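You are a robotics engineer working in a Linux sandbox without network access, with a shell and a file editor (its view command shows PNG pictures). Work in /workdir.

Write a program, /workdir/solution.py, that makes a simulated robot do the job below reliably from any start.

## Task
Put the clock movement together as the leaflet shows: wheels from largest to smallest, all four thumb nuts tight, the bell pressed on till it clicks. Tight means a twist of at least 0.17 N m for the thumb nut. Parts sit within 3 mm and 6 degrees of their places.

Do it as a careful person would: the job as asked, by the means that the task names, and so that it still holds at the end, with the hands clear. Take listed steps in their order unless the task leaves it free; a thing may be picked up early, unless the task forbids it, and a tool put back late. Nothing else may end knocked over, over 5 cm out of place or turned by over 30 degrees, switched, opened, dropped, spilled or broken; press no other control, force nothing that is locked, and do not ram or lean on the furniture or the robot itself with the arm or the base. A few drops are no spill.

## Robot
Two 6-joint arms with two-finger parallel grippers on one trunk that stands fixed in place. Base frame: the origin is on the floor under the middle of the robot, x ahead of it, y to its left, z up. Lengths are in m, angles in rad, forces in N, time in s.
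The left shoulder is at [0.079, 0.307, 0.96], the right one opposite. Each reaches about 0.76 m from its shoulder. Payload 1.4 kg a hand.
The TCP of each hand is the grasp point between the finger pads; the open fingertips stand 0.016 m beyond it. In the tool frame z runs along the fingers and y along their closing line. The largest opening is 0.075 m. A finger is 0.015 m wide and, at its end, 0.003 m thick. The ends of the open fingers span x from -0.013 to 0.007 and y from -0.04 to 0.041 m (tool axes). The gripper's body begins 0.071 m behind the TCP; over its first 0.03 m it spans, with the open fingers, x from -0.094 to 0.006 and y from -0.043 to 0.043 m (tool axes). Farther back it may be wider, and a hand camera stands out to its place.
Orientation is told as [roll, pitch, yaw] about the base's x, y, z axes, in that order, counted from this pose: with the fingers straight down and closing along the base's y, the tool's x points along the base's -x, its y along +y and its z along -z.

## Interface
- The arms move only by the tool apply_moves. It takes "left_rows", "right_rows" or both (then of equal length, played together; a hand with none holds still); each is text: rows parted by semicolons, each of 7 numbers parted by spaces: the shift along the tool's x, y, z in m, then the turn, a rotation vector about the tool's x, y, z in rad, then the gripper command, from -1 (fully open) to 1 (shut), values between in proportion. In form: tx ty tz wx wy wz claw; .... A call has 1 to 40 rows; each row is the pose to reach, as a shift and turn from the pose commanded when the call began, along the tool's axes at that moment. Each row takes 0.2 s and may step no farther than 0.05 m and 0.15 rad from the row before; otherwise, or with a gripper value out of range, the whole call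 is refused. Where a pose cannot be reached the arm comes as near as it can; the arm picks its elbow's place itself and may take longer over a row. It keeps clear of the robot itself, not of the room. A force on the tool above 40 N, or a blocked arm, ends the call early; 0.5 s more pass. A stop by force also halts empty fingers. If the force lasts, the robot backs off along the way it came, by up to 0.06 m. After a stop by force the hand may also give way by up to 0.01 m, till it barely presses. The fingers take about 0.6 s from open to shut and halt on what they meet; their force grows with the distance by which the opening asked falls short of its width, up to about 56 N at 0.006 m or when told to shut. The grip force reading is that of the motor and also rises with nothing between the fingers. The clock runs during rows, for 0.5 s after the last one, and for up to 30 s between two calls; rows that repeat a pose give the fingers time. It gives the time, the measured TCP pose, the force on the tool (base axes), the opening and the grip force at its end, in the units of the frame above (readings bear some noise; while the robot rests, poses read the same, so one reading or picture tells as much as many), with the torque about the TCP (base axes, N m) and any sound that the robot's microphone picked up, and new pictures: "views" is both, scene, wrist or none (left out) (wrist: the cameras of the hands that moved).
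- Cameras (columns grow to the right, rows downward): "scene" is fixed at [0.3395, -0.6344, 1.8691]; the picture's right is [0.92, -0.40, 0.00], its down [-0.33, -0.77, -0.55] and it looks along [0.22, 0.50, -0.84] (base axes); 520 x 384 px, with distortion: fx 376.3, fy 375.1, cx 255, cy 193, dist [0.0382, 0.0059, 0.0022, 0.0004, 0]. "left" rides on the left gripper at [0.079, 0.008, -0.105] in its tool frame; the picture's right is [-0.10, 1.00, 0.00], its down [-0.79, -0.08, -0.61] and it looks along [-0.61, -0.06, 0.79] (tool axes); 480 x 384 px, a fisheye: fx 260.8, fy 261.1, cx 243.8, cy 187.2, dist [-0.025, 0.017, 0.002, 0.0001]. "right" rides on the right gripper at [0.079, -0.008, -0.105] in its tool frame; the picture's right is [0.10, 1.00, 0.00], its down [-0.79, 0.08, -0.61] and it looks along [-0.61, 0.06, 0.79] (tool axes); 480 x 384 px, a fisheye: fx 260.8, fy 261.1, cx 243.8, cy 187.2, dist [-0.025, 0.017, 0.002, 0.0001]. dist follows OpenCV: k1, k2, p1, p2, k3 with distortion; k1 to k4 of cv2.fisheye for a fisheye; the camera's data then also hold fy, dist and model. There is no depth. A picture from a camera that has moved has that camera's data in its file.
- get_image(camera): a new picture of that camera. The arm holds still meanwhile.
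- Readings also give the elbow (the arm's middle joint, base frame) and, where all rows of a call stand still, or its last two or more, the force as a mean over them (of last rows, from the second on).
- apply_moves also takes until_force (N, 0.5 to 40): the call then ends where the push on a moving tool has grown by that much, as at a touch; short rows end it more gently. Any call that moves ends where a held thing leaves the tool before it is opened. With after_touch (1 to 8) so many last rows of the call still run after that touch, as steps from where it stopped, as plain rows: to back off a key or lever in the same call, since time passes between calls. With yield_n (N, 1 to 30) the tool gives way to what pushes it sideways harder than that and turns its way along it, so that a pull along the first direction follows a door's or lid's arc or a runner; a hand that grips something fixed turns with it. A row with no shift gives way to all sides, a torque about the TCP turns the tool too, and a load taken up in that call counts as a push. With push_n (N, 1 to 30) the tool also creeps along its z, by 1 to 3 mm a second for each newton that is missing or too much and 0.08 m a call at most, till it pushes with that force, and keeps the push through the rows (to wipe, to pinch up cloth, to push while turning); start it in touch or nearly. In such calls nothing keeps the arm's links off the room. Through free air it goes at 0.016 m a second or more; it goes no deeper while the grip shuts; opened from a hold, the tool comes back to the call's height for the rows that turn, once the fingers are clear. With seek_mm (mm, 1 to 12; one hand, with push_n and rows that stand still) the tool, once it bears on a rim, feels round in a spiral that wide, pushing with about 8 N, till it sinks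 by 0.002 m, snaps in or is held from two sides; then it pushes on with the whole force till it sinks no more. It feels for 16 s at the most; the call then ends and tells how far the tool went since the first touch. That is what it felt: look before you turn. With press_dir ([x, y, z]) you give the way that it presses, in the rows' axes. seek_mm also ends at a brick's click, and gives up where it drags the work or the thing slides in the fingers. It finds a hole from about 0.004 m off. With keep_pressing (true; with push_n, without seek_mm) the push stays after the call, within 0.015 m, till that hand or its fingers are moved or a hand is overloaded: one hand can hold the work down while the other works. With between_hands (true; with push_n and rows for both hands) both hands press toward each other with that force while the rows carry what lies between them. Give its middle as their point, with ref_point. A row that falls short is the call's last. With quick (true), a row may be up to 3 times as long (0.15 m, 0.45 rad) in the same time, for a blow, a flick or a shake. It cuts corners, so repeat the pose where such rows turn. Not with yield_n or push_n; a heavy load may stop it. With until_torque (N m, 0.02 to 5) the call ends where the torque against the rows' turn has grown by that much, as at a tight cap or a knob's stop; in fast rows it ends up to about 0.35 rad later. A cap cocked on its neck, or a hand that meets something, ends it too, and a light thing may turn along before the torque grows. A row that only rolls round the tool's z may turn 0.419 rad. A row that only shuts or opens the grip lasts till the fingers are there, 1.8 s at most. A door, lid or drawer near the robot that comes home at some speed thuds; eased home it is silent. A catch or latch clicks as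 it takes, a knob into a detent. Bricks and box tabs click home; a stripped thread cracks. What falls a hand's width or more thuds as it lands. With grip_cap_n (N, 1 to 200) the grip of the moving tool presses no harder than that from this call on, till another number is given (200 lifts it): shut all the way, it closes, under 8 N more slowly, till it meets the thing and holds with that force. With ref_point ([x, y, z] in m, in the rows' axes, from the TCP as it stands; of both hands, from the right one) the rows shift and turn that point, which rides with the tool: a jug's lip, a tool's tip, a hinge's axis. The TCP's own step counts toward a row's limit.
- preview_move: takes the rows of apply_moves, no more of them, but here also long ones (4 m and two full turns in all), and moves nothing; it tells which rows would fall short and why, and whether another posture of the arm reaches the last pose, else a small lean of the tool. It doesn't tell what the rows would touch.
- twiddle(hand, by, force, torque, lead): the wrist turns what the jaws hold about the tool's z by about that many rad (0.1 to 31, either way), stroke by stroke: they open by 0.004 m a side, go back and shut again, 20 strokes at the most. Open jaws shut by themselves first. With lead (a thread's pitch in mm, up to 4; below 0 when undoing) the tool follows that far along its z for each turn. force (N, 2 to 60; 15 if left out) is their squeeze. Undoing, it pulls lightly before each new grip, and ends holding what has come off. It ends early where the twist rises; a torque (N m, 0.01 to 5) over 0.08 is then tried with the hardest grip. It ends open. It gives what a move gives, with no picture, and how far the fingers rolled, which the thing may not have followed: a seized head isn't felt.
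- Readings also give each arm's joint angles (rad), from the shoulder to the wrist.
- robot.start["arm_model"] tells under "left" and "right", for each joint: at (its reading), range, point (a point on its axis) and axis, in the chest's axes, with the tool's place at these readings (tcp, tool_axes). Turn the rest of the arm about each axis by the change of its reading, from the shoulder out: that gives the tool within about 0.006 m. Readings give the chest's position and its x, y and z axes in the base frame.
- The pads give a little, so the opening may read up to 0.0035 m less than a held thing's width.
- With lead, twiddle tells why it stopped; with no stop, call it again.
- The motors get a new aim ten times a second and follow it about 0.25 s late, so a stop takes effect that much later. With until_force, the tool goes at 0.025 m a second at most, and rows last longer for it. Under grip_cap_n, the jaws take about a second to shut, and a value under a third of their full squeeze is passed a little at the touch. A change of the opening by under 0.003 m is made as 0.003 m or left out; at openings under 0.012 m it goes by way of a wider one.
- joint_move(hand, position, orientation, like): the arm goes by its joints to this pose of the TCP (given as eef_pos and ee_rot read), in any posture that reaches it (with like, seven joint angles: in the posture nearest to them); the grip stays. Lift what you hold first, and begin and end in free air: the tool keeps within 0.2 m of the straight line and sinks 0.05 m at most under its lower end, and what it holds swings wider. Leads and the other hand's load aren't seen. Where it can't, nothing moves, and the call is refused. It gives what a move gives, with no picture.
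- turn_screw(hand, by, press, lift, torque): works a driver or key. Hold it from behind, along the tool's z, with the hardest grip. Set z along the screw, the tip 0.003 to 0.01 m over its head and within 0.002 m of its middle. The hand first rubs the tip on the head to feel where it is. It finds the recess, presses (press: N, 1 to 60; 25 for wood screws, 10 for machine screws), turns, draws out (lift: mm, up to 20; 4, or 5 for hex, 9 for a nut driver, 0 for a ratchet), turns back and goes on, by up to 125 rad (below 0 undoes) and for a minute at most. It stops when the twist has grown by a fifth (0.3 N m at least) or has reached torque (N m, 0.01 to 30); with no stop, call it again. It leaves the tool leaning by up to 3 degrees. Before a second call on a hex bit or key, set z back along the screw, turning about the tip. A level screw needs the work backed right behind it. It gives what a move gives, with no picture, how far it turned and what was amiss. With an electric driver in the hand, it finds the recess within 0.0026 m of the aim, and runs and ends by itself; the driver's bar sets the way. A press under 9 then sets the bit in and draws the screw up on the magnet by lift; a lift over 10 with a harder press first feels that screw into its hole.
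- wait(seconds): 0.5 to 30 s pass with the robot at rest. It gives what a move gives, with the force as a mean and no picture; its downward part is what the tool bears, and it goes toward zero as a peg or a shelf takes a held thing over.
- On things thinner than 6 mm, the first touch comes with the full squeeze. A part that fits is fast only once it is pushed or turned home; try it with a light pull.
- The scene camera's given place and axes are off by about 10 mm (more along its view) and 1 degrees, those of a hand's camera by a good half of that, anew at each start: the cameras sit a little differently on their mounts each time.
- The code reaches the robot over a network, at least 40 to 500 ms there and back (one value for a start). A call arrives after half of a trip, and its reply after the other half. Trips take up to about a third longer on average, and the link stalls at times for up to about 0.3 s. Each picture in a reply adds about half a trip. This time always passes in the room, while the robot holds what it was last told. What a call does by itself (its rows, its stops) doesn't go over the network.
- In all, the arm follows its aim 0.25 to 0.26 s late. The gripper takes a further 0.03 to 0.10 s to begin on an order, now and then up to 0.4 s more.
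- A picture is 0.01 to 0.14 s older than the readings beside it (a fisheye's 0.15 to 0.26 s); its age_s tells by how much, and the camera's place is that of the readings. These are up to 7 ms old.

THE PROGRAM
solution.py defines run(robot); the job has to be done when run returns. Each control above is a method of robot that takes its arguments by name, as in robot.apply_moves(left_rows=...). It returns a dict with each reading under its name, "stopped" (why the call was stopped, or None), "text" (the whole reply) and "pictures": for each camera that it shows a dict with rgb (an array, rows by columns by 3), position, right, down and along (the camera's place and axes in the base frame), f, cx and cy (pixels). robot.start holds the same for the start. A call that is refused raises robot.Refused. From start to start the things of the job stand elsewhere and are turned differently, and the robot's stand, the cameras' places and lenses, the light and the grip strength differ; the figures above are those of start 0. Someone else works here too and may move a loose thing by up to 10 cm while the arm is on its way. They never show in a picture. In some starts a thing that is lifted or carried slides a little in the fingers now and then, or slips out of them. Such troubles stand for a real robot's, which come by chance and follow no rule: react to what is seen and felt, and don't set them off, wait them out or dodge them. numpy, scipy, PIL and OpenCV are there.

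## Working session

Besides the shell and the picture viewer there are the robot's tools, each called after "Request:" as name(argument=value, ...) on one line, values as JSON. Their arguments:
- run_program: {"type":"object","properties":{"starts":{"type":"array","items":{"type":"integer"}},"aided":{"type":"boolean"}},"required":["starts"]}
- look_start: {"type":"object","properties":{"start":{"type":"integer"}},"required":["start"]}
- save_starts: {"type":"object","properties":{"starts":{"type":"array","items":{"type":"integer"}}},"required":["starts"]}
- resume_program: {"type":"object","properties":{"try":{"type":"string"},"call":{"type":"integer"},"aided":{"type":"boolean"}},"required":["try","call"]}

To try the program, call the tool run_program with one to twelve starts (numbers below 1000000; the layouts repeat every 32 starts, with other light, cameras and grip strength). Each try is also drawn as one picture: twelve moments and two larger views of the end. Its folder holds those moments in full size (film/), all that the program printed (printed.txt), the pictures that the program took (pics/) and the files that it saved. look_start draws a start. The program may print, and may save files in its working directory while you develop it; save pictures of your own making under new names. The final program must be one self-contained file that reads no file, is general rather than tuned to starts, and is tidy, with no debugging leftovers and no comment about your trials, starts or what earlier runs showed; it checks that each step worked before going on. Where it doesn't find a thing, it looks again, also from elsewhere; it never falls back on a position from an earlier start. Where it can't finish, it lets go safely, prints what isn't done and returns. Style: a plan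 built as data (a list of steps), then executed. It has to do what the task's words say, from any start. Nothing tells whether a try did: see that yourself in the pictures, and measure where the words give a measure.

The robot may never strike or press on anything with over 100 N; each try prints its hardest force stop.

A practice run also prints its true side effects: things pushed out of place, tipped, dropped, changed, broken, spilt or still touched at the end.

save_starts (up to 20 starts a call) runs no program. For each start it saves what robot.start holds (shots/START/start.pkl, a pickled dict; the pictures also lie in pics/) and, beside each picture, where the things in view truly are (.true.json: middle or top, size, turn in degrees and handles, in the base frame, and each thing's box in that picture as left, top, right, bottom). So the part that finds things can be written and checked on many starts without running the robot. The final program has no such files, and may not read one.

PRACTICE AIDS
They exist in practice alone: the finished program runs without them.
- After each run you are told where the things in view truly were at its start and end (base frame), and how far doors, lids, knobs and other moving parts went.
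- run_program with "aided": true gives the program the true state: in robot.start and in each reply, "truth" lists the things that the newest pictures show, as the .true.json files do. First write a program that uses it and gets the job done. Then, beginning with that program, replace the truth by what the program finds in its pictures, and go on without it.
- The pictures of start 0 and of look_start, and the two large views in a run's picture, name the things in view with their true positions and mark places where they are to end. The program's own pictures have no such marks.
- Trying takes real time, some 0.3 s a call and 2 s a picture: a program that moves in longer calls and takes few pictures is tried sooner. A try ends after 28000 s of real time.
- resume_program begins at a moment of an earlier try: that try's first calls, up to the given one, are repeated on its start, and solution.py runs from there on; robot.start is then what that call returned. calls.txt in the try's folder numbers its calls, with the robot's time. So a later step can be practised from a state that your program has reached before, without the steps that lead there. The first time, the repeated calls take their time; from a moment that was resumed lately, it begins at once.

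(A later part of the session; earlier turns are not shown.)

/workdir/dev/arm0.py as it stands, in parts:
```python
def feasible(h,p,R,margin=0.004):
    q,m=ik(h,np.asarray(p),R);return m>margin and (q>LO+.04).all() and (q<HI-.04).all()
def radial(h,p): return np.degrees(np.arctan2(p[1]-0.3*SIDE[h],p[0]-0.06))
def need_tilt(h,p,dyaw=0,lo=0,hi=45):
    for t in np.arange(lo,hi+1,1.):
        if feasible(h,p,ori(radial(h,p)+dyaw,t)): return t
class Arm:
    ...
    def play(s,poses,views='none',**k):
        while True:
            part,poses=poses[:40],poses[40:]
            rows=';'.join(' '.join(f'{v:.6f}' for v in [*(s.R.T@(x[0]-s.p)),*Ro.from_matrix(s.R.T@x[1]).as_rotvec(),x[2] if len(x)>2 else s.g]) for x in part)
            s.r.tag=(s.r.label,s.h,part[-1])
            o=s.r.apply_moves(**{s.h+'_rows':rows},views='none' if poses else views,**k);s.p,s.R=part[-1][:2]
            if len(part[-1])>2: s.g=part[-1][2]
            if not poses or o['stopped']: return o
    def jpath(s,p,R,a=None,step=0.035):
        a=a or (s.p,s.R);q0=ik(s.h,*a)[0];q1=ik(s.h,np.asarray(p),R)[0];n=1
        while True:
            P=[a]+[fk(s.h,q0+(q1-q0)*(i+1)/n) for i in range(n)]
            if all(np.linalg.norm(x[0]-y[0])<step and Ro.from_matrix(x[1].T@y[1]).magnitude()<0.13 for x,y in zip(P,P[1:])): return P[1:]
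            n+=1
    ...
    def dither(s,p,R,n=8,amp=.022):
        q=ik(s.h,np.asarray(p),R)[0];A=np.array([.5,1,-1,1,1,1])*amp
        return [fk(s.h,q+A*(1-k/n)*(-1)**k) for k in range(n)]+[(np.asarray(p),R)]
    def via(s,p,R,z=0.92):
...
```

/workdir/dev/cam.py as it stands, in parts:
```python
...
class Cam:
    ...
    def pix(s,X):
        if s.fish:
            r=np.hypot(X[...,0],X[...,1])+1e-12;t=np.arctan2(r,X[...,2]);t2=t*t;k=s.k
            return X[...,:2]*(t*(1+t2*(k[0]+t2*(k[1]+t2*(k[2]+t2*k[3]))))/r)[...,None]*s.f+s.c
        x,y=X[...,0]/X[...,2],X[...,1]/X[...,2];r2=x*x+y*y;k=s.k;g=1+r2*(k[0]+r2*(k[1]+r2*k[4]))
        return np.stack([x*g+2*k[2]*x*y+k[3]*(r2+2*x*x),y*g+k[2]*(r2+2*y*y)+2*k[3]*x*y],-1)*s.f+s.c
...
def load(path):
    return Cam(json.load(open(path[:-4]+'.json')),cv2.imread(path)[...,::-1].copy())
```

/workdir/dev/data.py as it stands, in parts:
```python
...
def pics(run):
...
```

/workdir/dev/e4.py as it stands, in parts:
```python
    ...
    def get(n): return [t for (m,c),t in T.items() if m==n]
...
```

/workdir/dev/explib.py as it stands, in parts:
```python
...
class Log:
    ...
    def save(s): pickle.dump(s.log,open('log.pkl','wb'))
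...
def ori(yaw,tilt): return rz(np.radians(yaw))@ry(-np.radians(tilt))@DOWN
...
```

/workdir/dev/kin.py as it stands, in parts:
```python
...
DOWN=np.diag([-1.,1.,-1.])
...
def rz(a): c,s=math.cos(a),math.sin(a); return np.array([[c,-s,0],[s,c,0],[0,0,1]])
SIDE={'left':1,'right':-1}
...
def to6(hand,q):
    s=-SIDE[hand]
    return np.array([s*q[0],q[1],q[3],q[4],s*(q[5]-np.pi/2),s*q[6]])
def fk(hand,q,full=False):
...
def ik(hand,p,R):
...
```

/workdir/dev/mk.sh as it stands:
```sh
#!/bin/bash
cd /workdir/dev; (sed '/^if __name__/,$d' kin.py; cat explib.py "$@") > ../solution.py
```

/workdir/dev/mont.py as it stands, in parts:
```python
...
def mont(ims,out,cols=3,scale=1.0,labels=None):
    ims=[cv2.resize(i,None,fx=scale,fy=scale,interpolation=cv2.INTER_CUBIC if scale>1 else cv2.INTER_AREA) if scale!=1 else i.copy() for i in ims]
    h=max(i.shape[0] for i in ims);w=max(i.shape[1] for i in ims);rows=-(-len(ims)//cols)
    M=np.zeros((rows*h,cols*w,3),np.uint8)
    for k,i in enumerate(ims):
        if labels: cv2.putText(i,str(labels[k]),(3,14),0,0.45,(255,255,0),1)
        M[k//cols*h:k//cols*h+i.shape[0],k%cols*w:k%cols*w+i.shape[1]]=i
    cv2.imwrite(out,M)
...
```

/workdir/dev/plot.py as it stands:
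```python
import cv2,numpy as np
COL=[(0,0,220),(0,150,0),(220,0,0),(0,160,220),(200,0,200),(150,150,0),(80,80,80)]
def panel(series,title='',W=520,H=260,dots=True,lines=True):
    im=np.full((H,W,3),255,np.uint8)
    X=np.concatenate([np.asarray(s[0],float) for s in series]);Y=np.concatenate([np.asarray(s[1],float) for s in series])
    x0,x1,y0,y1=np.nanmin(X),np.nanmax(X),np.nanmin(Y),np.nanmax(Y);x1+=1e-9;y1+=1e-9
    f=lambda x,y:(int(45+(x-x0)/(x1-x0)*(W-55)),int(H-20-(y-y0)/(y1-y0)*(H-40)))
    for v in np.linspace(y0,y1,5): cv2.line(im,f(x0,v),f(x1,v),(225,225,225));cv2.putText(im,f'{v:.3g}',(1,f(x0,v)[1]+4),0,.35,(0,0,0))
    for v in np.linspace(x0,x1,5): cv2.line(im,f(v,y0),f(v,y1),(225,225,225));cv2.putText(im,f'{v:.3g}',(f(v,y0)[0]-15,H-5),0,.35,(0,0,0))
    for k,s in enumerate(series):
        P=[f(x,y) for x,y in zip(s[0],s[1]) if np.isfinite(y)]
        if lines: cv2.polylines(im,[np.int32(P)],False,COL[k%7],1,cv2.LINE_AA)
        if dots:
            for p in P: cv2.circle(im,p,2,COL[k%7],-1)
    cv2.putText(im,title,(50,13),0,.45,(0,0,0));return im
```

View /workdir/tmp/m.png

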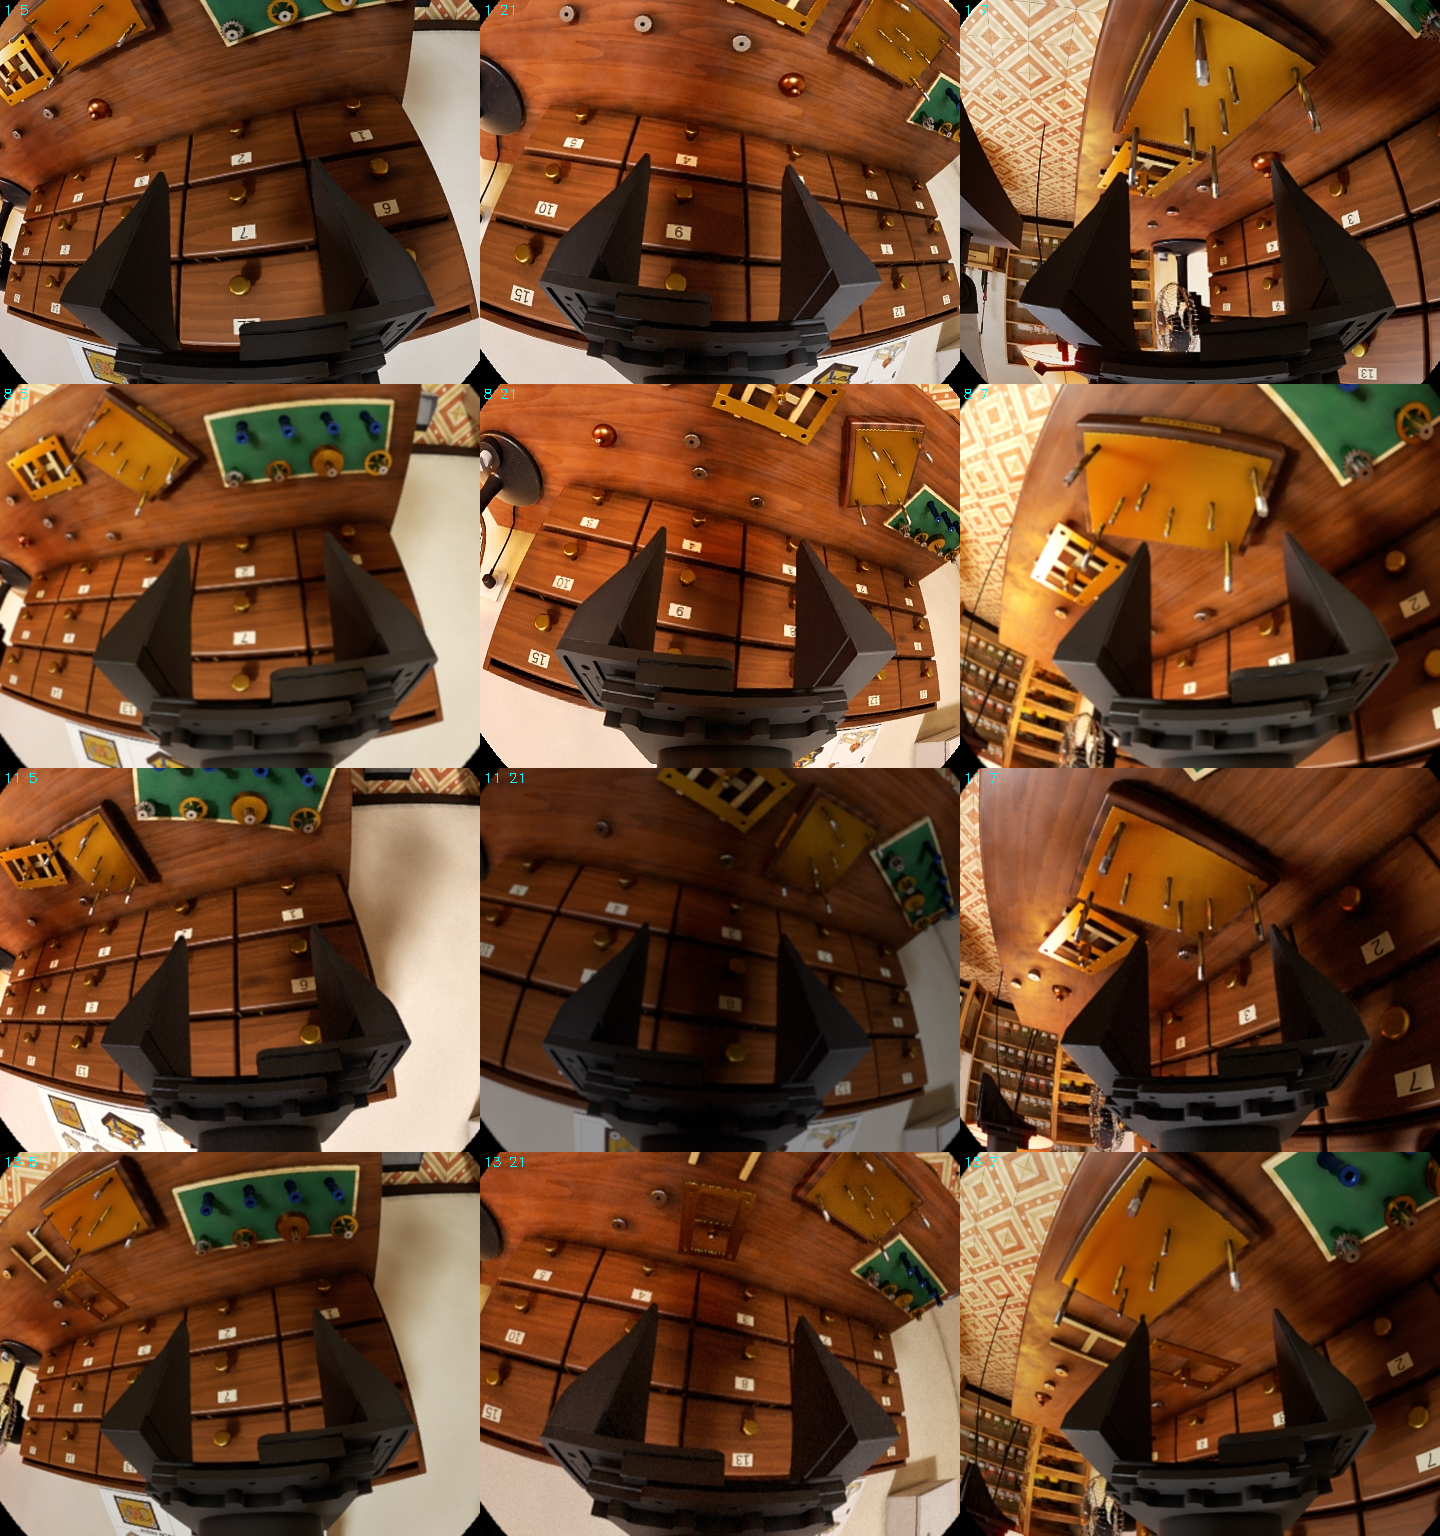

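```bash
cd /workdir/dev; cat > fit0.py <<'E'
import numpy as np,cv2
from scipy.spatial.transform import Rotation as Ro
from kin import *
from cam import *
def rot(w): return cv2.Rodrigues(np.asarray(w,float))[0]
def segs(a,b,step):
    a,b=np.array(a,float),np.array(b,float);n=max(1,int(round(np.linalg.norm(b-a)/step)))
    return a+(b-a)*((np.arange(n)+.5)/n)[:,None],np.tile((b-a)/n,(n,1))
def profiles(cam,img,X,D,reach):
    uv=cam.pix(X);t=cam.pix(X+D*.5)-cam.pix(X-D*.5);L=np.linalg.norm(t,axis=1,keepdims=True)+1e-9
    n=np.stack([-t[:,1],t[:,0]],1)/L
    s=np.arange(-reach-1,reach+1.01,.5);along=np.linspace(-.4,.4,5)
    G=uv[:,None,None]+along[None,:,None,None]*t[:,None,None]+s[None,None,:,None]*n[:,None,None]
    G=G.reshape(-1,len(s),2).astype(np.float32)
    V=cv2.remap(img,G[...,0],G[...,1],cv2.INTER_CUBIC,borderMode=cv2.BORDER_REPLICATE).reshape(len(X),5,len(s),-1).mean(1)
    return uv,n,s[2:-2],(V[:,4:]-V[:,:-4])/2
def peaks(s,g,sig):
    w=g*np.exp(-.5*(s/sig)**2)
    top=np.zeros_like(g,bool);top[:,1:-1]=(g[:,1:-1]>=g[:,:-2])&(g[:,1:-1]>g[:,2:])
    k=np.argmax(np.where(top,w,-1e9),1).clip(1,len(s)-2);i=np.arange(len(g))
    a,b,c=g[i,k-1],g[i,k],g[i,k+1]
    return s[k]+.5*(.5*(a-c)/np.minimum(a-2*b+c,-1e-6)).clip(-1,1),np.where(top[i,k],b,0)
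def jac(cam,X,n,c):
    e=1e-5;uv=cam.pix(X);A=np.stack([((cam.pix(X+d*e)-uv)*n).sum(1)/e for d in np.eye(3)],1)
    return np.hstack([A,np.cross(X-c,A)])
def gripper_mask(cam):
    a=cam.rgb.astype(np.float32);a=cv2.GaussianBlur(a,(0,0),1.5)
    m=((a.max(2)-a.min(2))<.3*a.max(2)+4)&(a.max(2)<110);m[:110]=0
    m=cv2.morphologyEx(m.astype(np.uint8),cv2.MORPH_OPEN,np.ones((3,3)))
    n,l=cv2.connectedComponents(m);keep=np.unique(l[300:,150:330]);keep=keep[keep>0]
    return cv2.dilate(np.isin(l,keep).astype(np.uint8),np.ones((9,9)))>0
def plate_edges(g):
    hx,hy,z=g[:3];C=[(hx,hy,z),(-hx,hy,z),(-hx,-hy,z),(hx,-hy,z)]
    S=[segs(np.array(C[i])*.97+np.array(C[(i+1)%4])*.03,np.array(C[i])*.03+np.array(C[(i+1)%4])*.97,.006) for i in range(4)]
    return np.vstack([s[0] for s in S]),np.vstack([s[1] for s in S])
def coarse(cam,img,X,D,mask,reach=30):
    uv,n,s,g=profiles(cam,img,X,D,reach);g=np.clip(-g[...,0],0,12);g[~visible(cam,uv,mask)]=0
    g=cv2.GaussianBlur(g,(0,1),3)
    best=(-1,)
    for a in np.radians(np.arange(-6,6.1,2)):
        c=uv.mean(0);base=((uv-c)@np.array([[0,a],[-a,0]])*n).sum(1)
        sh=np.stack(np.meshgrid(np.arange(-24,25,2),np.arange(-24,25,2)),-1).reshape(-1,2)
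        k=np.clip(np.round((sh@n.T+base-s[0])*2).astype(int),0,len(s)-1);sc=g[np.arange(len(g)),k].sum(1)
        if sc.max()>best[0]: best=(sc.max(),sh[sc.argmax()]@n.T+base)
    return best[1],n
def visible(cam,uv,mask):
    H,W=mask.shape;u=uv.round().astype(int);ok=(u[:,0]>3)&(u[:,0]<W-4)&(u[:,1]>3)&(u[:,1]<H-4)
    ok[ok]=~mask[u[ok,1],u[ok,0]];return ok
STUD=[(.06,.039),(-.06,.039),(-.06,-.039),(.06,-.039)];PIN=[(-.036,-.002),(-.0046,.0114),(.0184,-.0092),(.0392,.0068)]
def rods(eye,G):
    P=[];D=[];ID=[]
    for k,(xy,r,z1) in enumerate([(s,G['rs'],.087) for s in G['stud']]+[(s,G['rp'],G['zp']) for s in G['pin']]):
        v=eye[:2]-xy;d=np.linalg.norm(v);v=v/d;u=np.array([-v[1],v[0]])
        for sg in (1,-1):
            q=xy+r*(sg*u*np.sqrt(max(0,1-(r/d)**2))+v*r/d);a,b=segs([*q,G['z']+.002],[*q,z1-.001],.007);P.append(a);D.append(b*sg);ID+=[(k,sg)]*len(a)
    return np.vstack(P),np.vstack(D),ID
GEO=dict(hx=.072,hy=.051,z=.033,stud=np.array(STUD),pin=np.array(PIN),rs=.0025,rp=.0017,zp=.065)
def fit_plate(cam,R,t,G=GEO,use_rods=True):
    a=cam.rgb.astype(np.float32);a=a*(60/np.median(a[20:150,:,1]));img=a[...,1]-.5*a[...,2];mask=gripper_mask(cam)
    P,D=plate_edges([G['hx'],G['hy'],G['z']]);c0=np.array([0,0,G['z']])
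    prior=np.diag(1/np.array([.02]*3+[.06]*3)**2);acc=np.zeros(6)
    def step(J,d,w,c):
        nonlocal R,t,acc
        W=w.copy()
        for _ in range(4):
            x=np.linalg.solve(J.T@(J*W[:,None])+prior,J.T@(W*d)-prior@acc);r=d-J@x;W=w/(1+(r/sc)**2)
        acc=acc+x;Q=rot(x[3:]);t=c+Q@(t-c)+x[:3];R=Q@R;return r,W,J.T@(J*W[:,None])
    X=P@R.T+t;d,n=coarse(cam,img,X,D@R.T,mask);sc=5;c=R@c0+t;step(jac(cam,X,n,c),d,np.ones(len(d))*.05,c)
    for reach in (10,7,5,3,2,2):
        X=P@R.T+t;uv,n,s,g=profiles(cam,img,X,D@R.T,reach);d,st=peaks(s,-g[...,0],reach*.7);w=np.clip(st/8,0,1)**2*visible(cam,uv,mask);ID=[(-1,0)]*len(P);PP=P
        if reach<=3 and use_rods:
            P2,D2,I2=rods(-R.T@t,G);X2=P2@R.T+t;uv2,n2,s,g=profiles(cam,a,X2,D2@R.T,reach);d2,st=peaks(s,np.linalg.norm(g,axis=2),reach*.5)
            X=np.vstack([X,X2]);n=np.vstack([n,n2]);uv=np.vstack([uv,uv2]);d=np.r_[d,d2];w=np.r_[w,.5*np.clip(st/12,0,1)**2*visible(cam,uv2,mask)];ID=ID+I2;PP=np.vstack([P,P2])
        sc=reach/4;c=R@c0+t;r,W,Hh=step(jac(cam,X,n,c),d,w*4,c)
    return R,t,dict(uv=uv,n=n,d=d,r=r,W=W,w=w,H=Hh,ID=ID,P=PP)
def overlay(cam,info,z=3,box=None):
    im=cv2.resize(cam.rgb[...,::-1],None,fx=z,fy=z,interpolation=cv2.INTER_CUBIC)
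    for uv,n,d,W in zip(info['uv'],info['n'],info['d'],info['W']):
        p=((uv+.5)*z-.5)*8;cv2.circle(im,(int(p[0]),int(p[1])),8,(0,255,0) if W>.7 else (0,0,255),-1,cv2.LINE_AA,3)
    if box is None:
        c=np.median(info['uv'],0).astype(int);box=(max(0,c[0]-130),max(0,c[1]-90));box+=(box[0]+260,box[1]+190)
    return im[box[1]*z:box[3]*z,box[0]*z:box[2]*z]
E
cat > t1.py <<'E'
from fit0 import *;from data import *;from mont import mont
np.set_printoptions(precision=1,suppress=True,linewidth=170)
ims=[];lab=[];out=[]
for run in ['004_start0']+[f'007_start{s}' for s in (1,8,11,13)]:
    P,T=pics(run);b=[t for t in T if t['name']=='clock back plate'][0];Rw=rz(np.radians(b['yaw']));tw=np.array([*b['centre'][:2],.76])
    for p in P:
        if p['label']=='back' or run[:3]=='004' and 0<p['i']<7 and p['hand']=='right':
            c=p['cam'];R,t,info=fit_plate(c,c.R.T@Rw,c.R.T@(tw-c.p))
            Rc=Rw@R.T;pc=tw-Rc@t;h=p['hand'];tp=np.array(p['rep'][h+'_eef_pos']);tt=pc+Rc@c.R.T@(tp-c.p)
            W=info['W'];print(run,p['i'],h,'tcp err',(tt-tp)*1e3,'rot',np.degrees(Ro.from_matrix(Rc@c.R.T).as_rotvec()),'n %.0f rms %.2f'%(W.sum()/4,np.sqrt((W*info['r']**2).sum()/W.sum())))
            ims.append(overlay(c,info,2));lab.append(f"{run[4:]} {p['i']}");out.append((p,R,t,info,Rw,tw))
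pickle.dump(out,open('../tmp/t1.pkl','wb'))
mont(ims[1::4],'../tmp/m.png',3,1,lab[1::4])
E
python3 t1.py
```

```text
004_start0 1 right tcp err [ 3.4 -7.5  4.6] rot [2.3 3.4 0.3] n 84 rms 0.31
004_start0 2 right tcp err [ 4.8 -6.2  7.5] rot [1.7 4.8 0.1] n 75 rms 0.33
004_start0 3 right tcp err [ 1.9 -1.3  7.6] rot [0.7 4.3 0.4] n 68 rms 0.36
004_start0 4 right tcp err [-3.8 -3.5  2.7] rot [-0.5  4.   0.6] n 62 rms 0.37
004_start0 5 right tcp err [-3.7 -8.1  2. ] rot [1.6 1.3 0.1] n 71 rms 0.36
004_start0 6 right tcp err [-3.9 -6.4  2.8] rot [1.9 2.3 0.4] n 65 rms 0.40
007_start1 7 left tcp err [ 3.2 -6.2 -1.3] rot [ 6.  -3.   0.3] n 58 rms 0.34
007_start1 8 left tcp err [ 11.8  -2.5 -11.5] rot [ 0.9  0.7 -1.1] n 65 rms 0.34
007_start1 9 left tcp err [  9.6   2.  -14.3] rot [-0.3  1.1 -1.3] n 62 rms 0.35
007_start1 10 left tcp err [  9.8  -2.8 -13.2] rot [ 0.5  0.4 -1.2] n 55 rms 0.29
007_start1 11 left tcp err [ 17.1  27.5 -13.2] rot [ 0.7  4.6 -1. ] n 51 rms 0.24
007_start1 23 right tcp err [ 4.7 -9.6 -5.7] rot [-1.5  3.9  0.3] n 77 rms 0.33
007_start1 24 right tcp err [  3.4 -11.3  -6.5] rot [-1.3  3.8  0.2] n 68 rms 0.36
007_start1 25 right tcp err [  5.8 -10.7  -4.6] rot [-1.8  4.3  0.3] n 76 rms 0.34
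007_start1 26 right tcp err [  0.2  -6.2 -10.3] rot [-1.8  3.9  0.4] n 76 rms 0.34
007_start1 27 right tcp err [ 3.2 -8.5 -6. ] rot [-1.5  3.9  0.2] n 75 rms 0.31
007_start8 7 left tcp err [-5.7  4.9 -0.5] rot [2.6 6.4 4.4] n 78 rms 0.31
007_start8 8 left tcp err [-2.9  6.9 -1.4] rot [1.6 5.1 4.5] n 61 rms 0.32
007_start8 9 left tcp err [-4.4  4.6  0.1] rot [2.4 5.5 4.6] n 74 rms 0.30
007_start8 10 left tcp err [-1.1  5.6 -4.3] rot [1.5 6.  4.1] n 65 rms 0.32
007_start8 11 left tcp err [-3.9  4.5  0.3] rot [2.7 5.8 4.5] n 76 rms 0.33
007_start8 23 right tcp err [ 6.2 -3.6  0.3] rot [-3.6 -1.9  0.2] n 71 rms 0.32
007_start8 24 right tcp err [ 4.9 -8.3  0.5] rot [-3.4 -1.5  1. ] n 72 rms 0.31
007_start8 25 right tcp err [ 9.1 -7.7  0.7] rot [-3.6 -1.6  0.8] n 62 rms 0.33
007_start8 26 right tcp err [ 8.5 -4.3 -0.1] rot [-3.1 -1.9  0.7] n 83 rms 0.27
007_start8 27 right tcp err [ 5.1 -2.   1. ] rot [-3.8 -2.4  1. ] n 77 rms 0.30
007_start11 7 left tcp err [ 9.6  8.1 -7.1] rot [-1.  -0.5  1.8] n 42 rms 0.31
007_start11 8 left tcp err [ -2.7  -1.7 -15.4] rot [ 3.3 -2.6  3.1] n 32 rms 0.35
007_start11 9 left tcp err [-10.3  -1.1 -16.9] rot [ 3.6 -5.1  4.3] n 31 rms 0.38
007_start11 10 left tcp err [-10.6  14.9 -13.7] rot [-5.4 -3.3  3.7] n 35 rms 0.36
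007_start11 11 left tcp err [ -5.7  12.  -14.4] rot [-3.9 -0.4  2. ] n 37 rms 0.39
007_start11 23 right tcp err [-3.8 -4.3 -4.8] rot [-3.5  2.2  2.3] n 53 rms 0.41
007_start11 24 right tcp err [-4.8 -1.9  2.4] rot [-4.3  2.5  2. ] n 59 rms 0.36
007_start11 25 right tcp err [-4.1 -6.2 -9.6] rot [-1.8  2.4  2.4] n 44 rms 0.33
007_start11 26 right tcp err [-4.7 -3.4 -1.1] rot [-3.2  2.7  2.1] n 57 rms 0.34
007_start11 27 right tcp err [-2.9 -6.4 -9.3] rot [-3.4  1.5  2.3] n 34 rms 0.39
007_start13 7 left tcp err [-6.3  6.9 -1.3] rot [-0.6  1.4 -1.9] n 72 rms 0.36
007_start13 8 left tcp err [-14.3  -8.6  -9.2] rot [ 5.2 -4.9  1.8] n 40 rms 0.32
007_start13 9 left tcp err [-2.8  2.9  4.1] rot [ 0.8  4.1 -1.5] n 70 rms 0.36
007_start13 10 left tcp err [-5.1  5.1  5.1] rot [ 1.1  2.5 -1.5] n 65 rms 0.33
007_start13 11 left tcp err [-4.1  6.1 -1.6] rot [ 1.5  1.6 -1.6] n 61 rms 0.26
007_start13 23 right tcp err [ -3.  -19.4  -6.6] rot [ 0.5 -4.7  4.4] n 30 rms 0.25
007_start13 24 right tcp err [ 6.5  7.8 -1.8] rot [ 1.7 -2.1  4.9] n 75 rms 0.33
007_start13 25 right tcp err [ 8.   5.2 -4.5] rot [ 2.3 -0.6  4.7] n 76 rms 0.34
007_start13 26 right tcp err [7.4 5.5 1. ] rot [ 0.7 -0.   4.7] n 65 rms 0.40
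007_start13 27 right tcp err [  3.2 -26.8  -5.8] rot [ 1.6 -1.1  4.4] n 36 rms 0.26
```

View /workdir/tmp/m.png

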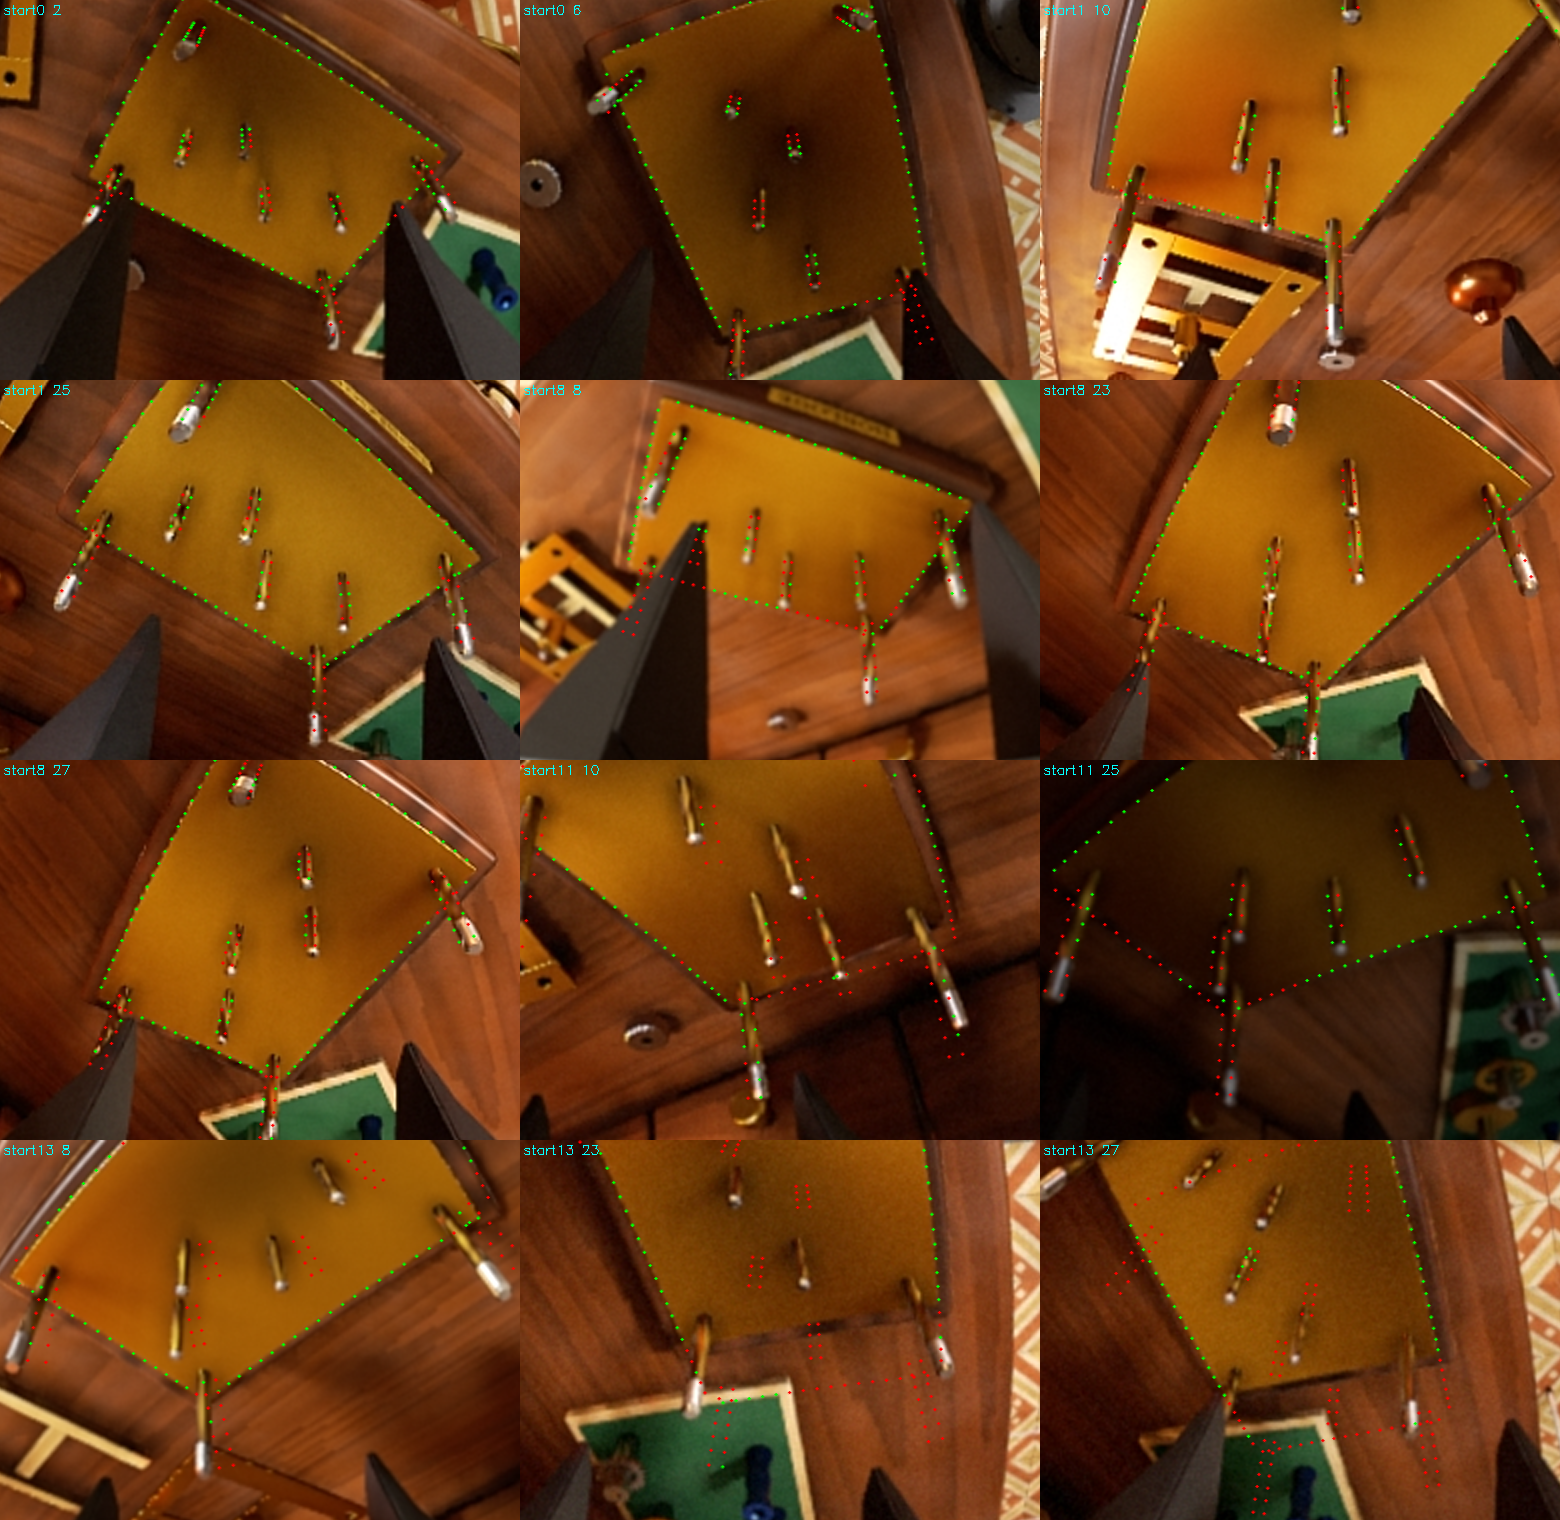

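```bash
cd /workdir/dev; cat > e5.py <<'E'
def run(robot):
    r=Log(robot);r.label=None;rng=np.random.default_rng(int(r.start['pictures']['scene']['f']*10))
    L,Rr=Arm(r,'left'),Arm(r,'right')
    b=[t for t in r.start['truth'] if t['name']=='clock back plate'][0];c=np.array(b['centre'])
    def home(A):
        p=np.array([0.3,0.42*SIDE[A.h],0.98]);A.play(A.via(p,ori(20*SIDE[A.h],5)))
    try:
        for A in (L,Rr):
            p=np.array([0.2,0.5*SIDE[A.h],0.98]);R=ori(50*SIDE[A.h],5)
            r.joint_move(hand=A.h,position=list(p),orientation=list(Ro.from_matrix(R@DOWN).as_euler('xyz')));A.p,A.R=p,R
        for A in (L,Rr):
            r.label='fing'
            p=np.array([0.35,0.6*SIDE[A.h],1.15]);R=ori(55*SIDE[A.h],55);A.play(A.jpath(p,R))
            for g in (-1,-.3,.35,.62,1,-1): A.play([(p,R,g)]*4,views='wrist')
            home(A)
            def at(tilt,dyaw,z=0.885,back=0.0):
                a=np.radians(radial(A.h,c)+dyaw);p=np.array([c[0]-back*np.cos(a),c[1]-back*np.sin(a),z])
                t=need_tilt(A.h,p+[0,0,.012],dyaw,tilt)
                return (p,ori(radial(A.h,p)+dyaw,t+3)) if t is not None else None
            p,R=at(12,0);r.label='back';A.play(A.via(p,R)+[(p,R)],views='wrist');q=ik(A.h,p,R)[0]
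            r.label='sweep';sg=np.array([1,-1,1,1,1,1])
            for a in [.01,.02,.03,.04,.03,.02,.01,0,-.01,-.02,-.03,-.02,-.01,0]:
                A.play([fk(A.h,q+a*sg)]*2,views='wrist')
            r.label='dith'
            for i in range(8):
                t=p+rng.uniform(-.004,.004,3);A.play([(t,R)]+A.dither(t,R),views='wrist')
            r.label='var'
            for tilt,dy in [(0,0),(0,30),(0,-30),(0,70),(0,-70),(20,40),(20,-40),(30,0),(30,20),(38,-15),(12,10),(12,-10)]:
                x=at(tilt,dy,0.9,0.01)
                if x and feasible(A.h,*x): A.play(A.jpath(*x)+A.dither(*x),views='wrist')
            home(A)
    finally: r.save()
E
./mk.sh arm0.py e5.py
```

```text
(no output)
```

Request:
run_program(starts=[1,13,31], aided=true)

```text
start 1: the program ran to its end; ended at 220 s after 90 calls; force stops 0; side effects: none; picture: runs/008_start1/film.png
truly, at the start (base frame, m): clock back plate middle [0.375, 0.027, 0.803], turned -91.0 degrees; spring barrel middle [0.456, 0.327, 0.788], turned -84.0 degrees; large wheel middle [0.448, 0.404, 0.788], turned -84.0 degrees; middle wheel middle [0.464, 0.255, 0.788], turned -84.0 degrees; small wheel middle [0.471, 0.192, 0.788], turned -84.0 degrees; blued pillar middle [0.382, 0.376, 0.789], turned -84.0 degrees; blued pillar middle [0.388, 0.321, 0.789], turned -84.0 degrees; blued pillar middle [0.395, 0.265, 0.789], turned -84.0 degrees; blued pillar middle [0.401, 0.209, 0.789], turned -84.0 degrees; clock front plate middle [0.376, -0.16, 0.786], turned -97.0 degrees; thumb nut middle [0.478, -0.172, 0.767], turned 0.0 degrees; thumb nut middle [0.468, -0.416, 0.767], turned -141.0 degrees; thumb nut middle [0.339, -0.278, 0.767], turned -91.0 degrees; thumb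 nut middle [0.476, -0.304, 0.767], turned -90.0 degrees; copper bell middle [0.525, -0.074, 0.774], turned 27.0 degrees; green baize board middle [0.429, 0.296, 0.772], turned -84.0 degrees
truly, at the end (base frame, m): clock back plate middle [0.375, 0.027, 0.803], turned -91.0 degrees; spring barrel middle [0.456, 0.327, 0.788], turned -84.0 degrees; large wheel middle [0.448, 0.404, 0.788], turned -84.0 degrees; middle wheel middle [0.464, 0.255, 0.788], turned -84.0 degrees; small wheel middle [0.471, 0.192, 0.788], turned -84.0 degrees; blued pillar middle [0.382, 0.376, 0.789], turned -84.0 degrees; blued pillar middle [0.388, 0.321, 0.789], turned -84.0 degrees; blued pillar middle [0.395, 0.265, 0.789], turned -84.0 degrees; blued pillar middle [0.401, 0.209, 0.789], turned -84.0 degrees; clock front plate middle [0.376, -0.16, 0.786], turned -97.0 degrees; thumb nut middle [0.478, -0.172, 0.767], turned 0.0 degrees; thumb nut middle [0.468, -0.416, 0.767], turned -141.0 degrees; thumb nut middle [0.339, -0.278, 0.767], turned -91.0 degrees; thumb nut middle [0.476, -0.304, 0.767], turned -90.0 degrees; copper bell middle [0.525, -0.074, 0.774], turned 27.0 degrees; green baize board middle [0.429, 0.296, 0.772], turned -84.0 degrees

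start 13: the program ran to its end; ended at 214 s after 90 calls; force stops 0; side effects: none; picture: runs/008_start13/film.png
truly, at the start (base frame, m): clock back plate middle [0.424, -0.016, 0.803], turned -94.0 degrees; spring barrel middle [0.56, 0.248, 0.788], turned -97.0 degrees; large wheel middle [0.57, 0.324, 0.788], turned -97.0 degrees; middle wheel middle [0.551, 0.175, 0.788], turned -97.0 degrees; small wheel middle [0.543, 0.113, 0.788], turned -97.0 degrees; blued pillar middle [0.5, 0.313, 0.789], turned -97.0 degrees; blued pillar middle [0.493, 0.257, 0.789], turned -97.0 degrees; blued pillar middle [0.486, 0.201, 0.789], turned -97.0 degrees; blued pillar middle [0.479, 0.146, 0.789], turned -97.0 degrees; clock front plate middle [0.59, -0.178, 0.776], turned 9.0 degrees; thumb nut middle [0.558, -0.27, 0.767], turned 0.0 degrees; thumb nut middle [0.413, -0.406, 0.767], turned 99.0 degrees; thumb nut middle [0.421, -0.318, 0.767], turned -117.0 degrees; thumb nut middle [0.628, -0.325, 0.767], turned 91.0 degrees; copper bell middle [0.411, -0.509, 0.774], turned -30.0 degrees; plate rest middle [0.438, -0.205, 0.765], turned -90.0 degrees
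truly, at the end (base frame, m): clock back plate middle [0.424, -0.016, 0.803], turned -94.0 degrees; spring barrel middle [0.56, 0.248, 0.788], turned -97.0 degrees; large wheel middle [0.57, 0.324, 0.788], turned -97.0 degrees; middle wheel middle [0.551, 0.175, 0.788], turned -97.0 degrees; small wheel middle [0.543, 0.113, 0.788], turned -97.0 degrees; blued pillar middle [0.5, 0.313, 0.789], turned -97.0 degrees; blued pillar middle [0.493, 0.257, 0.789], turned -97.0 degrees; blued pillar middle [0.486, 0.201, 0.789], turned -97.0 degrees; blued pillar middle [0.479, 0.146, 0.789], turned -97.0 degrees; clock front plate middle [0.59, -0.178, 0.776], turned 9.0 degrees; thumb nut middle [0.558, -0.27, 0.767], turned 0.0 degrees; thumb nut middle [0.413, -0.406, 0.767], turned 99.0 degrees; thumb nut middle [0.421, -0.318, 0.767], turned -117.0 degrees; thumb nut middle [0.628, -0.325, 0.767], turned 91.0 degrees; copper bell middle [0.411, -0.509, 0.774], turned -30.0 degrees; plate rest middle [0.438, -0.205, 0.765], turned -90.0 degrees
truly, parts that move: desk fan vanes turns from 0 (shut) to 180 (open) degrees: 0 at the start, 0 to 0 on the way, 0 at the end

start 31: the program ran to its end; ended at 219 s after 90 calls; force stops 0; side effects: none; picture: runs/008_start31/film.png
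truly, at the start (base frame, m): clock back plate middle [0.426, -0.059, 0.803], turned 13.0 degrees; spring barrel middle [0.446, 0.22, 0.788], turned -97.0 degrees; large wheel middle [0.456, 0.296, 0.788], turned -97.0 degrees; middle wheel middle [0.438, 0.147, 0.788], turned -97.0 degrees; small wheel middle [0.43, 0.085, 0.788], turned -97.0 degrees; blued pillar middle [0.386, 0.285, 0.789], turned -97.0 degrees; blued pillar middle [0.379, 0.229, 0.789], turned -97.0 degrees; blued pillar middle [0.372, 0.173, 0.789], turned -97.0 degrees; blued pillar middle [0.366, 0.118, 0.789], turned -97.0 degrees; clock front plate middle [0.391, -0.237, 0.786], turned 85.0 degrees; thumb nut middle [0.321, -0.43, 0.767], turned 108.0 degrees; thumb nut middle [0.574, -0.485, 0.767], turned 116.0 degrees; thumb nut middle [0.37, -0.507, 0.767], turned 52.0 degrees; thumb nut middle [0.55, -0.167, 0.767], turned -8.0 degrees; copper bell middle [0.524, -0.376, 0.774], turned -81.0 degrees; plate rest middle [0.422, -0.263, 0.765], turned -93.0 degrees
truly, at the end (base frame, m): clock back plate middle [0.426, -0.059, 0.803], turned 13.0 degrees; spring barrel middle [0.446, 0.22, 0.788], turned -97.0 degrees; large wheel middle [0.456, 0.296, 0.788], turned -97.0 degrees; middle wheel middle [0.438, 0.147, 0.788], turned -97.0 degrees; small wheel middle [0.43, 0.085, 0.788], turned -97.0 degrees; blued pillar middle [0.386, 0.285, 0.789], turned -97.0 degrees; blued pillar middle [0.379, 0.229, 0.789], turned -97.0 degrees; blued pillar middle [0.372, 0.173, 0.789], turned -97.0 degrees; blued pillar middle [0.366, 0.118, 0.789], turned -97.0 degrees; clock front plate middle [0.391, -0.237, 0.786], turned 85.0 degrees; thumb nut middle [0.321, -0.43, 0.767], turned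 108.0 degrees; thumb nut middle [0.574, -0.485, 0.767], turned 116.0 degrees; thumb nut middle [0.37, -0.507, 0.767], turned 52.0 degrees; thumb nut middle [0.55, -0.167, 0.767], turned -8.0 degrees; copper bell middle [0.524, -0.376, 0.774], turned -81.0 degrees; plate rest middle [0.422, -0.263, 0.765], turned -93.0 degrees
truly, parts that move: desk fan vanes turns from 0 (shut) to 180 (open) degrees: 0 at the start, 0 to 0 on the way, 0 at the end
```

```bash
cd /workdir/dev; cat > t2.py <<'E'
from fit0 import *;from data import *;from mont import mont
import fit0,sys
np.set_printoptions(precision=1,suppress=True,linewidth=170)
rng=np.random.default_rng(0);out=[]
def quality(info):
    rod=np.array([i[0]>=0 for i in info['ID']]);return info['W'][~rod].sum()/4+4*info['W'][rod].sum()/4
for run in ['004_start0']+[f'007_start{s}' for s in (1,8,11,13)]+[f'008_start{s}' for s in (1,13,31)]:
    P,T=pics(run);b=[t for t in T if t['name']=='clock back plate'][0];Rw=rz(np.radians(b['yaw']));tw=np.array([*b['centre'][:2],.76])
    for h in ('left','right'):
        S=[p for p in P if p['hand']==h and (p['label'] in('back','sweep','dith','var') or run[:3]=='004' and 0<p['i']<7 and h=='right')]
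        for rnd in range(3):
            for p in S:
                c=p['cam'];H=[(np.eye(3),np.zeros(3))] if rnd==0 else []
                good=sorted([q for q in S if 'fit' in q and q is not p],key=lambda q:-q['q']+rng.normal()*15)[:1 if rnd<2 else 2]
                H+=[q['corr'] for q in good]
                for Q,d in H:
                    R0=c.R.T@Rw;t0=c.R.T@(tw-c.p)
                    R,t,info=fit_plate(c,Q@R0,Q@t0+d);q=quality(info)
                    if q>p.get('q',-1): p['q']=q;p['fit']=(R,t,info);Q=R@R0.T;p['corr']=(Q,t-Q@t0)
        for p in S: p['world']=(Rw,tw);p['rep']={k:v for k,v in p['rep'].items() if k not in('pictures','truth')};out.append(p)
        print(run,h,[int(p['q']) for p in S])
pickle.dump(out,open('../tmp/t2.pkl','wb'))
E
time python3 t2.py
cat > t3.py <<'E'
from fit0 import *;import pickle
from scipy.optimize import least_squares
np.set_printoptions(precision=2,suppress=True,linewidth=170)
D=pickle.load(open('../tmp/t2.pkl','rb'))
# bundle adjustment of the plate's geometry
G=dict(GEO)
for it in range(4):
    Hs=np.zeros((24,24));bs=np.zeros(24)
    for p in D:
        c=p['cam'];R,t,info=fit_plate(c,*p['fit'][:2],G) if it else p['fit'];p['fit']=(R,t,info)
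        if p['q']<70: continue
        P=info['P'];X=P@R.T+t;J=jac(c,X,info['n'],R@[0,0,.033]+t);A=J[:,:3]@R;Jg=np.zeros((len(P),24));eye=-R.T@t
        for i,(k,sg) in enumerate(info['ID']):
            if k<0:
                if abs(abs(P[i,0])-G['hx'])<1e-6: Jg[i,0]=A[i,0]*np.sign(P[i,0])
                else: Jg[i,1]=A[i,1]*np.sign(P[i,1])
            else:
                Jg[i,4+2*k:6+2*k]=A[i,:2];xy=np.vstack([G['stud'],G['pin']])[k];u=P[i,:2]-xy;Jg[i,2+(k>3)]=A[i,:2]@u/np.linalg.norm(u)
        W=info['W'];Hp=J.T@(J*W[:,None])+np.eye(6);B=J.T@(Jg*W[:,None]);r=info['r']
        Hs+=Jg.T@(Jg*W[:,None])-B.T@np.linalg.solve(Hp,B);bs+=Jg.T@(W*r)-B.T@np.linalg.solve(Hp,J.T@(W*r))
    pr=np.ones(24)*1e4;pr[0]=1e14
    x=np.linalg.solve(Hs+np.diag(pr),bs)*1.5
    G['hy']+=x[1];G['rs']+=x[2];G['rp']+=x[3];G['stud']=G['stud']+x[4:12].reshape(4,2);G['pin']=G['pin']+x[12:20].reshape(4,2)
    print({k:np.round(np.array(v)*1e3,2).tolist() for k,v in G.items()})
pickle.dump(D,open('../tmp/t3.pkl','wb'))
E
python3 t3.py
```

```text
004_start0 left []
004_start0 right [143, 127, 122, 103, 126, 112]
007_start1 left [139, 128, 105, 96, 133]
007_start1 right [125, 110, 123, 126, 124]
007_start8 left [135, 99, 128, 120, 130]
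007_start8 right [120, 141, 125, 148, 123]
007_start11 left [133, 89, 103, 62, 87]
007_start11 right [96, 104, 87, 97, 71]
007_start13 left [120, 84, 106, 112, 112]
007_start13 right [63, 125, 120, 115, 94]
008_start1 left [93, 112, 121, 121, 123, 124, 116, 114, 105, 102, 94, 95, 97, 97, 105, 106, 98, 111, 103, 108, 105, 113, 92, 119, 130, 137, 129, 115, 127, 125, 101, 91, 121, 124, 124]
008_start1 right [130, 149, 131, 132, 135, 135, 129, 141, 132, 122, 127, 116, 129, 120, 138, 112, 135, 132, 141, 139, 133, 129, 128, 125, 143, 136, 140, 134, 129, 136, 124, 131, 99, 138, 123]
008_start13 left [113, 116, 105, 118, 110, 109, 116, 116, 114, 119, 115, 104, 108, 118, 112, 110, 102, 109, 102, 115, 112, 114, 111, 124, 119, 136, 124, 155, 118, 150, 104, 115, 115, 128, 111]
008_start13 right [99, 100, 97, 115, 123, 114, 114, 111, 95, 98, 100, 98, 99, 88, 98, 105, 104, 108, 95, 96, 103, 99, 100, 120, 139, 132, 140, 116, 105, 110, 95, 105, 80, 109, 116]
008_start31 left [152, 154, 161, 152, 159, 155, 148, 148, 150, 138, 128, 120, 132, 135, 144, 150, 137, 143, 143, 148, 147, 152, 143, 169, 131, 155, 66, 126, 130, 153, 142, 112, 124, 146, 152]
008_start31 right [114, 122, 122, 127, 132, 112, 128, 134, 119, 121, 117, 107, 112, 116, 123, 119, 123, 130, 118, 128, 124, 126, 124, 121, 128, 125, 115, 127, 145, 129, 118, 119, 96, 126, 130]
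{'hx': 72.0, 'hy': 51.54, 'z': 33.0, 'stud': [[60.07, 39.23], [-60.3, 39.1], [-60.1, -39.43], [59.96, -39.28]], 'pin': [[-36.05, -2.13], [-4.62, 11.21], [18.35, -9.38], [39.21, 6.82]], 'rs': 2.46, 'rp': 1.61, 'zp': 65.0}
{'hx': 72.0, 'hy': 51.78, 'z': 33.0, 'stud': [[60.04, 39.48], [-60.48, 39.19], [-60.19, -39.55], [59.98, -39.36]], 'pin': [[-36.13, -2.09], [-4.63, 11.15], [18.32, -9.41], [39.2, 6.92]], 'rs': 2.49, 'rp': 1.59, 'zp': 65.0}
{'hx': 72.0, 'hy': 51.86, 'z': 33.0, 'stud': [[59.96, 39.75], [-60.5, 39.25], [-60.22, -39.56], [60.01, -39.38]], 'pin': [[-36.19, -2.01], [-4.61, 11.12], [18.31, -9.38], [39.2, 7.05]], 'rs': 2.53, 'rp': 1.61, 'zp': 65.0}
{'hx': 72.0, 'hy': 51.89, 'z': 33.0, 'stud': [[59.88, 39.98], [-60.48, 39.32], [-60.22, -39.54], [60.04, -39.41]], 'pin': [[-36.23, -1.93], [-4.6, 11.1], [18.32, -9.34], [39.18, 7.16]], 'rs': 2.58, 'rp': 1.63, 'zp': 65.0}
real	0m53.890s
user	0m53.684s
sys	0m0.677s
```

```bash
cd /workdir/dev; cat > t4.py <<'E'
from fit0 import *;import pickle
from plot import *;from mont import mont
np.set_printoptions(precision=2,suppress=True,linewidth=170)
D=pickle.load(open('../tmp/t3.pkl','rb'));SC=1.014
def prep(p):
    c=p['cam'];h=p['hand'];R,t,info=p['fit'];Rw,tw=p['world']
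    t=(t+R@[0,0,.033])*SC-R@[0,0,.033]
    Rc=Rw@R.T;pc=tw-Rc@t
    tp=np.array(p['rep'][h+'_eef_pos']);q=to6(h,p['rep'][h+'_joint angles']);_,Rt,P,A=fk(h,q,True)
    Q=Rc@c.R.T;e=np.r_[pc+Q@(tp-c.p)-tp,Ro.from_matrix(Q).as_rotvec()]
    J=np.vstack([np.cross(A,tp-P).T,A.T]);return q,e,J,Rt,tp
if __name__=='__main__':
  ims=[]
  for run in ['008_start1','008_start13','008_start31']:
    for h in ('left','right'):
        S=[p for p in D if p['run']==run and p['hand']==h];X=[prep(p) for p in S]
        E=np.array([np.r_[x[3].T@x[1][:3]*1e3,np.degrees(x[3].T@x[1][3:])] for x in X]);n=np.arange(len(E))
        ims+=[panel([(n,E[:,k]-np.median(E[:,k])) for k in range(3)],f'{run} {h} tool xyz mm '+str(np.median(E[:,:3],0)),700,240),panel([(n,E[:,k]-np.median(E[:,k])) for k in range(3,6)],'rot deg '+str(np.median(E[:,3:],0)),700,240)]
  mont(ims,'../tmp/m.png',2)
E
python3 t4.py
```

```text
(no output)
```

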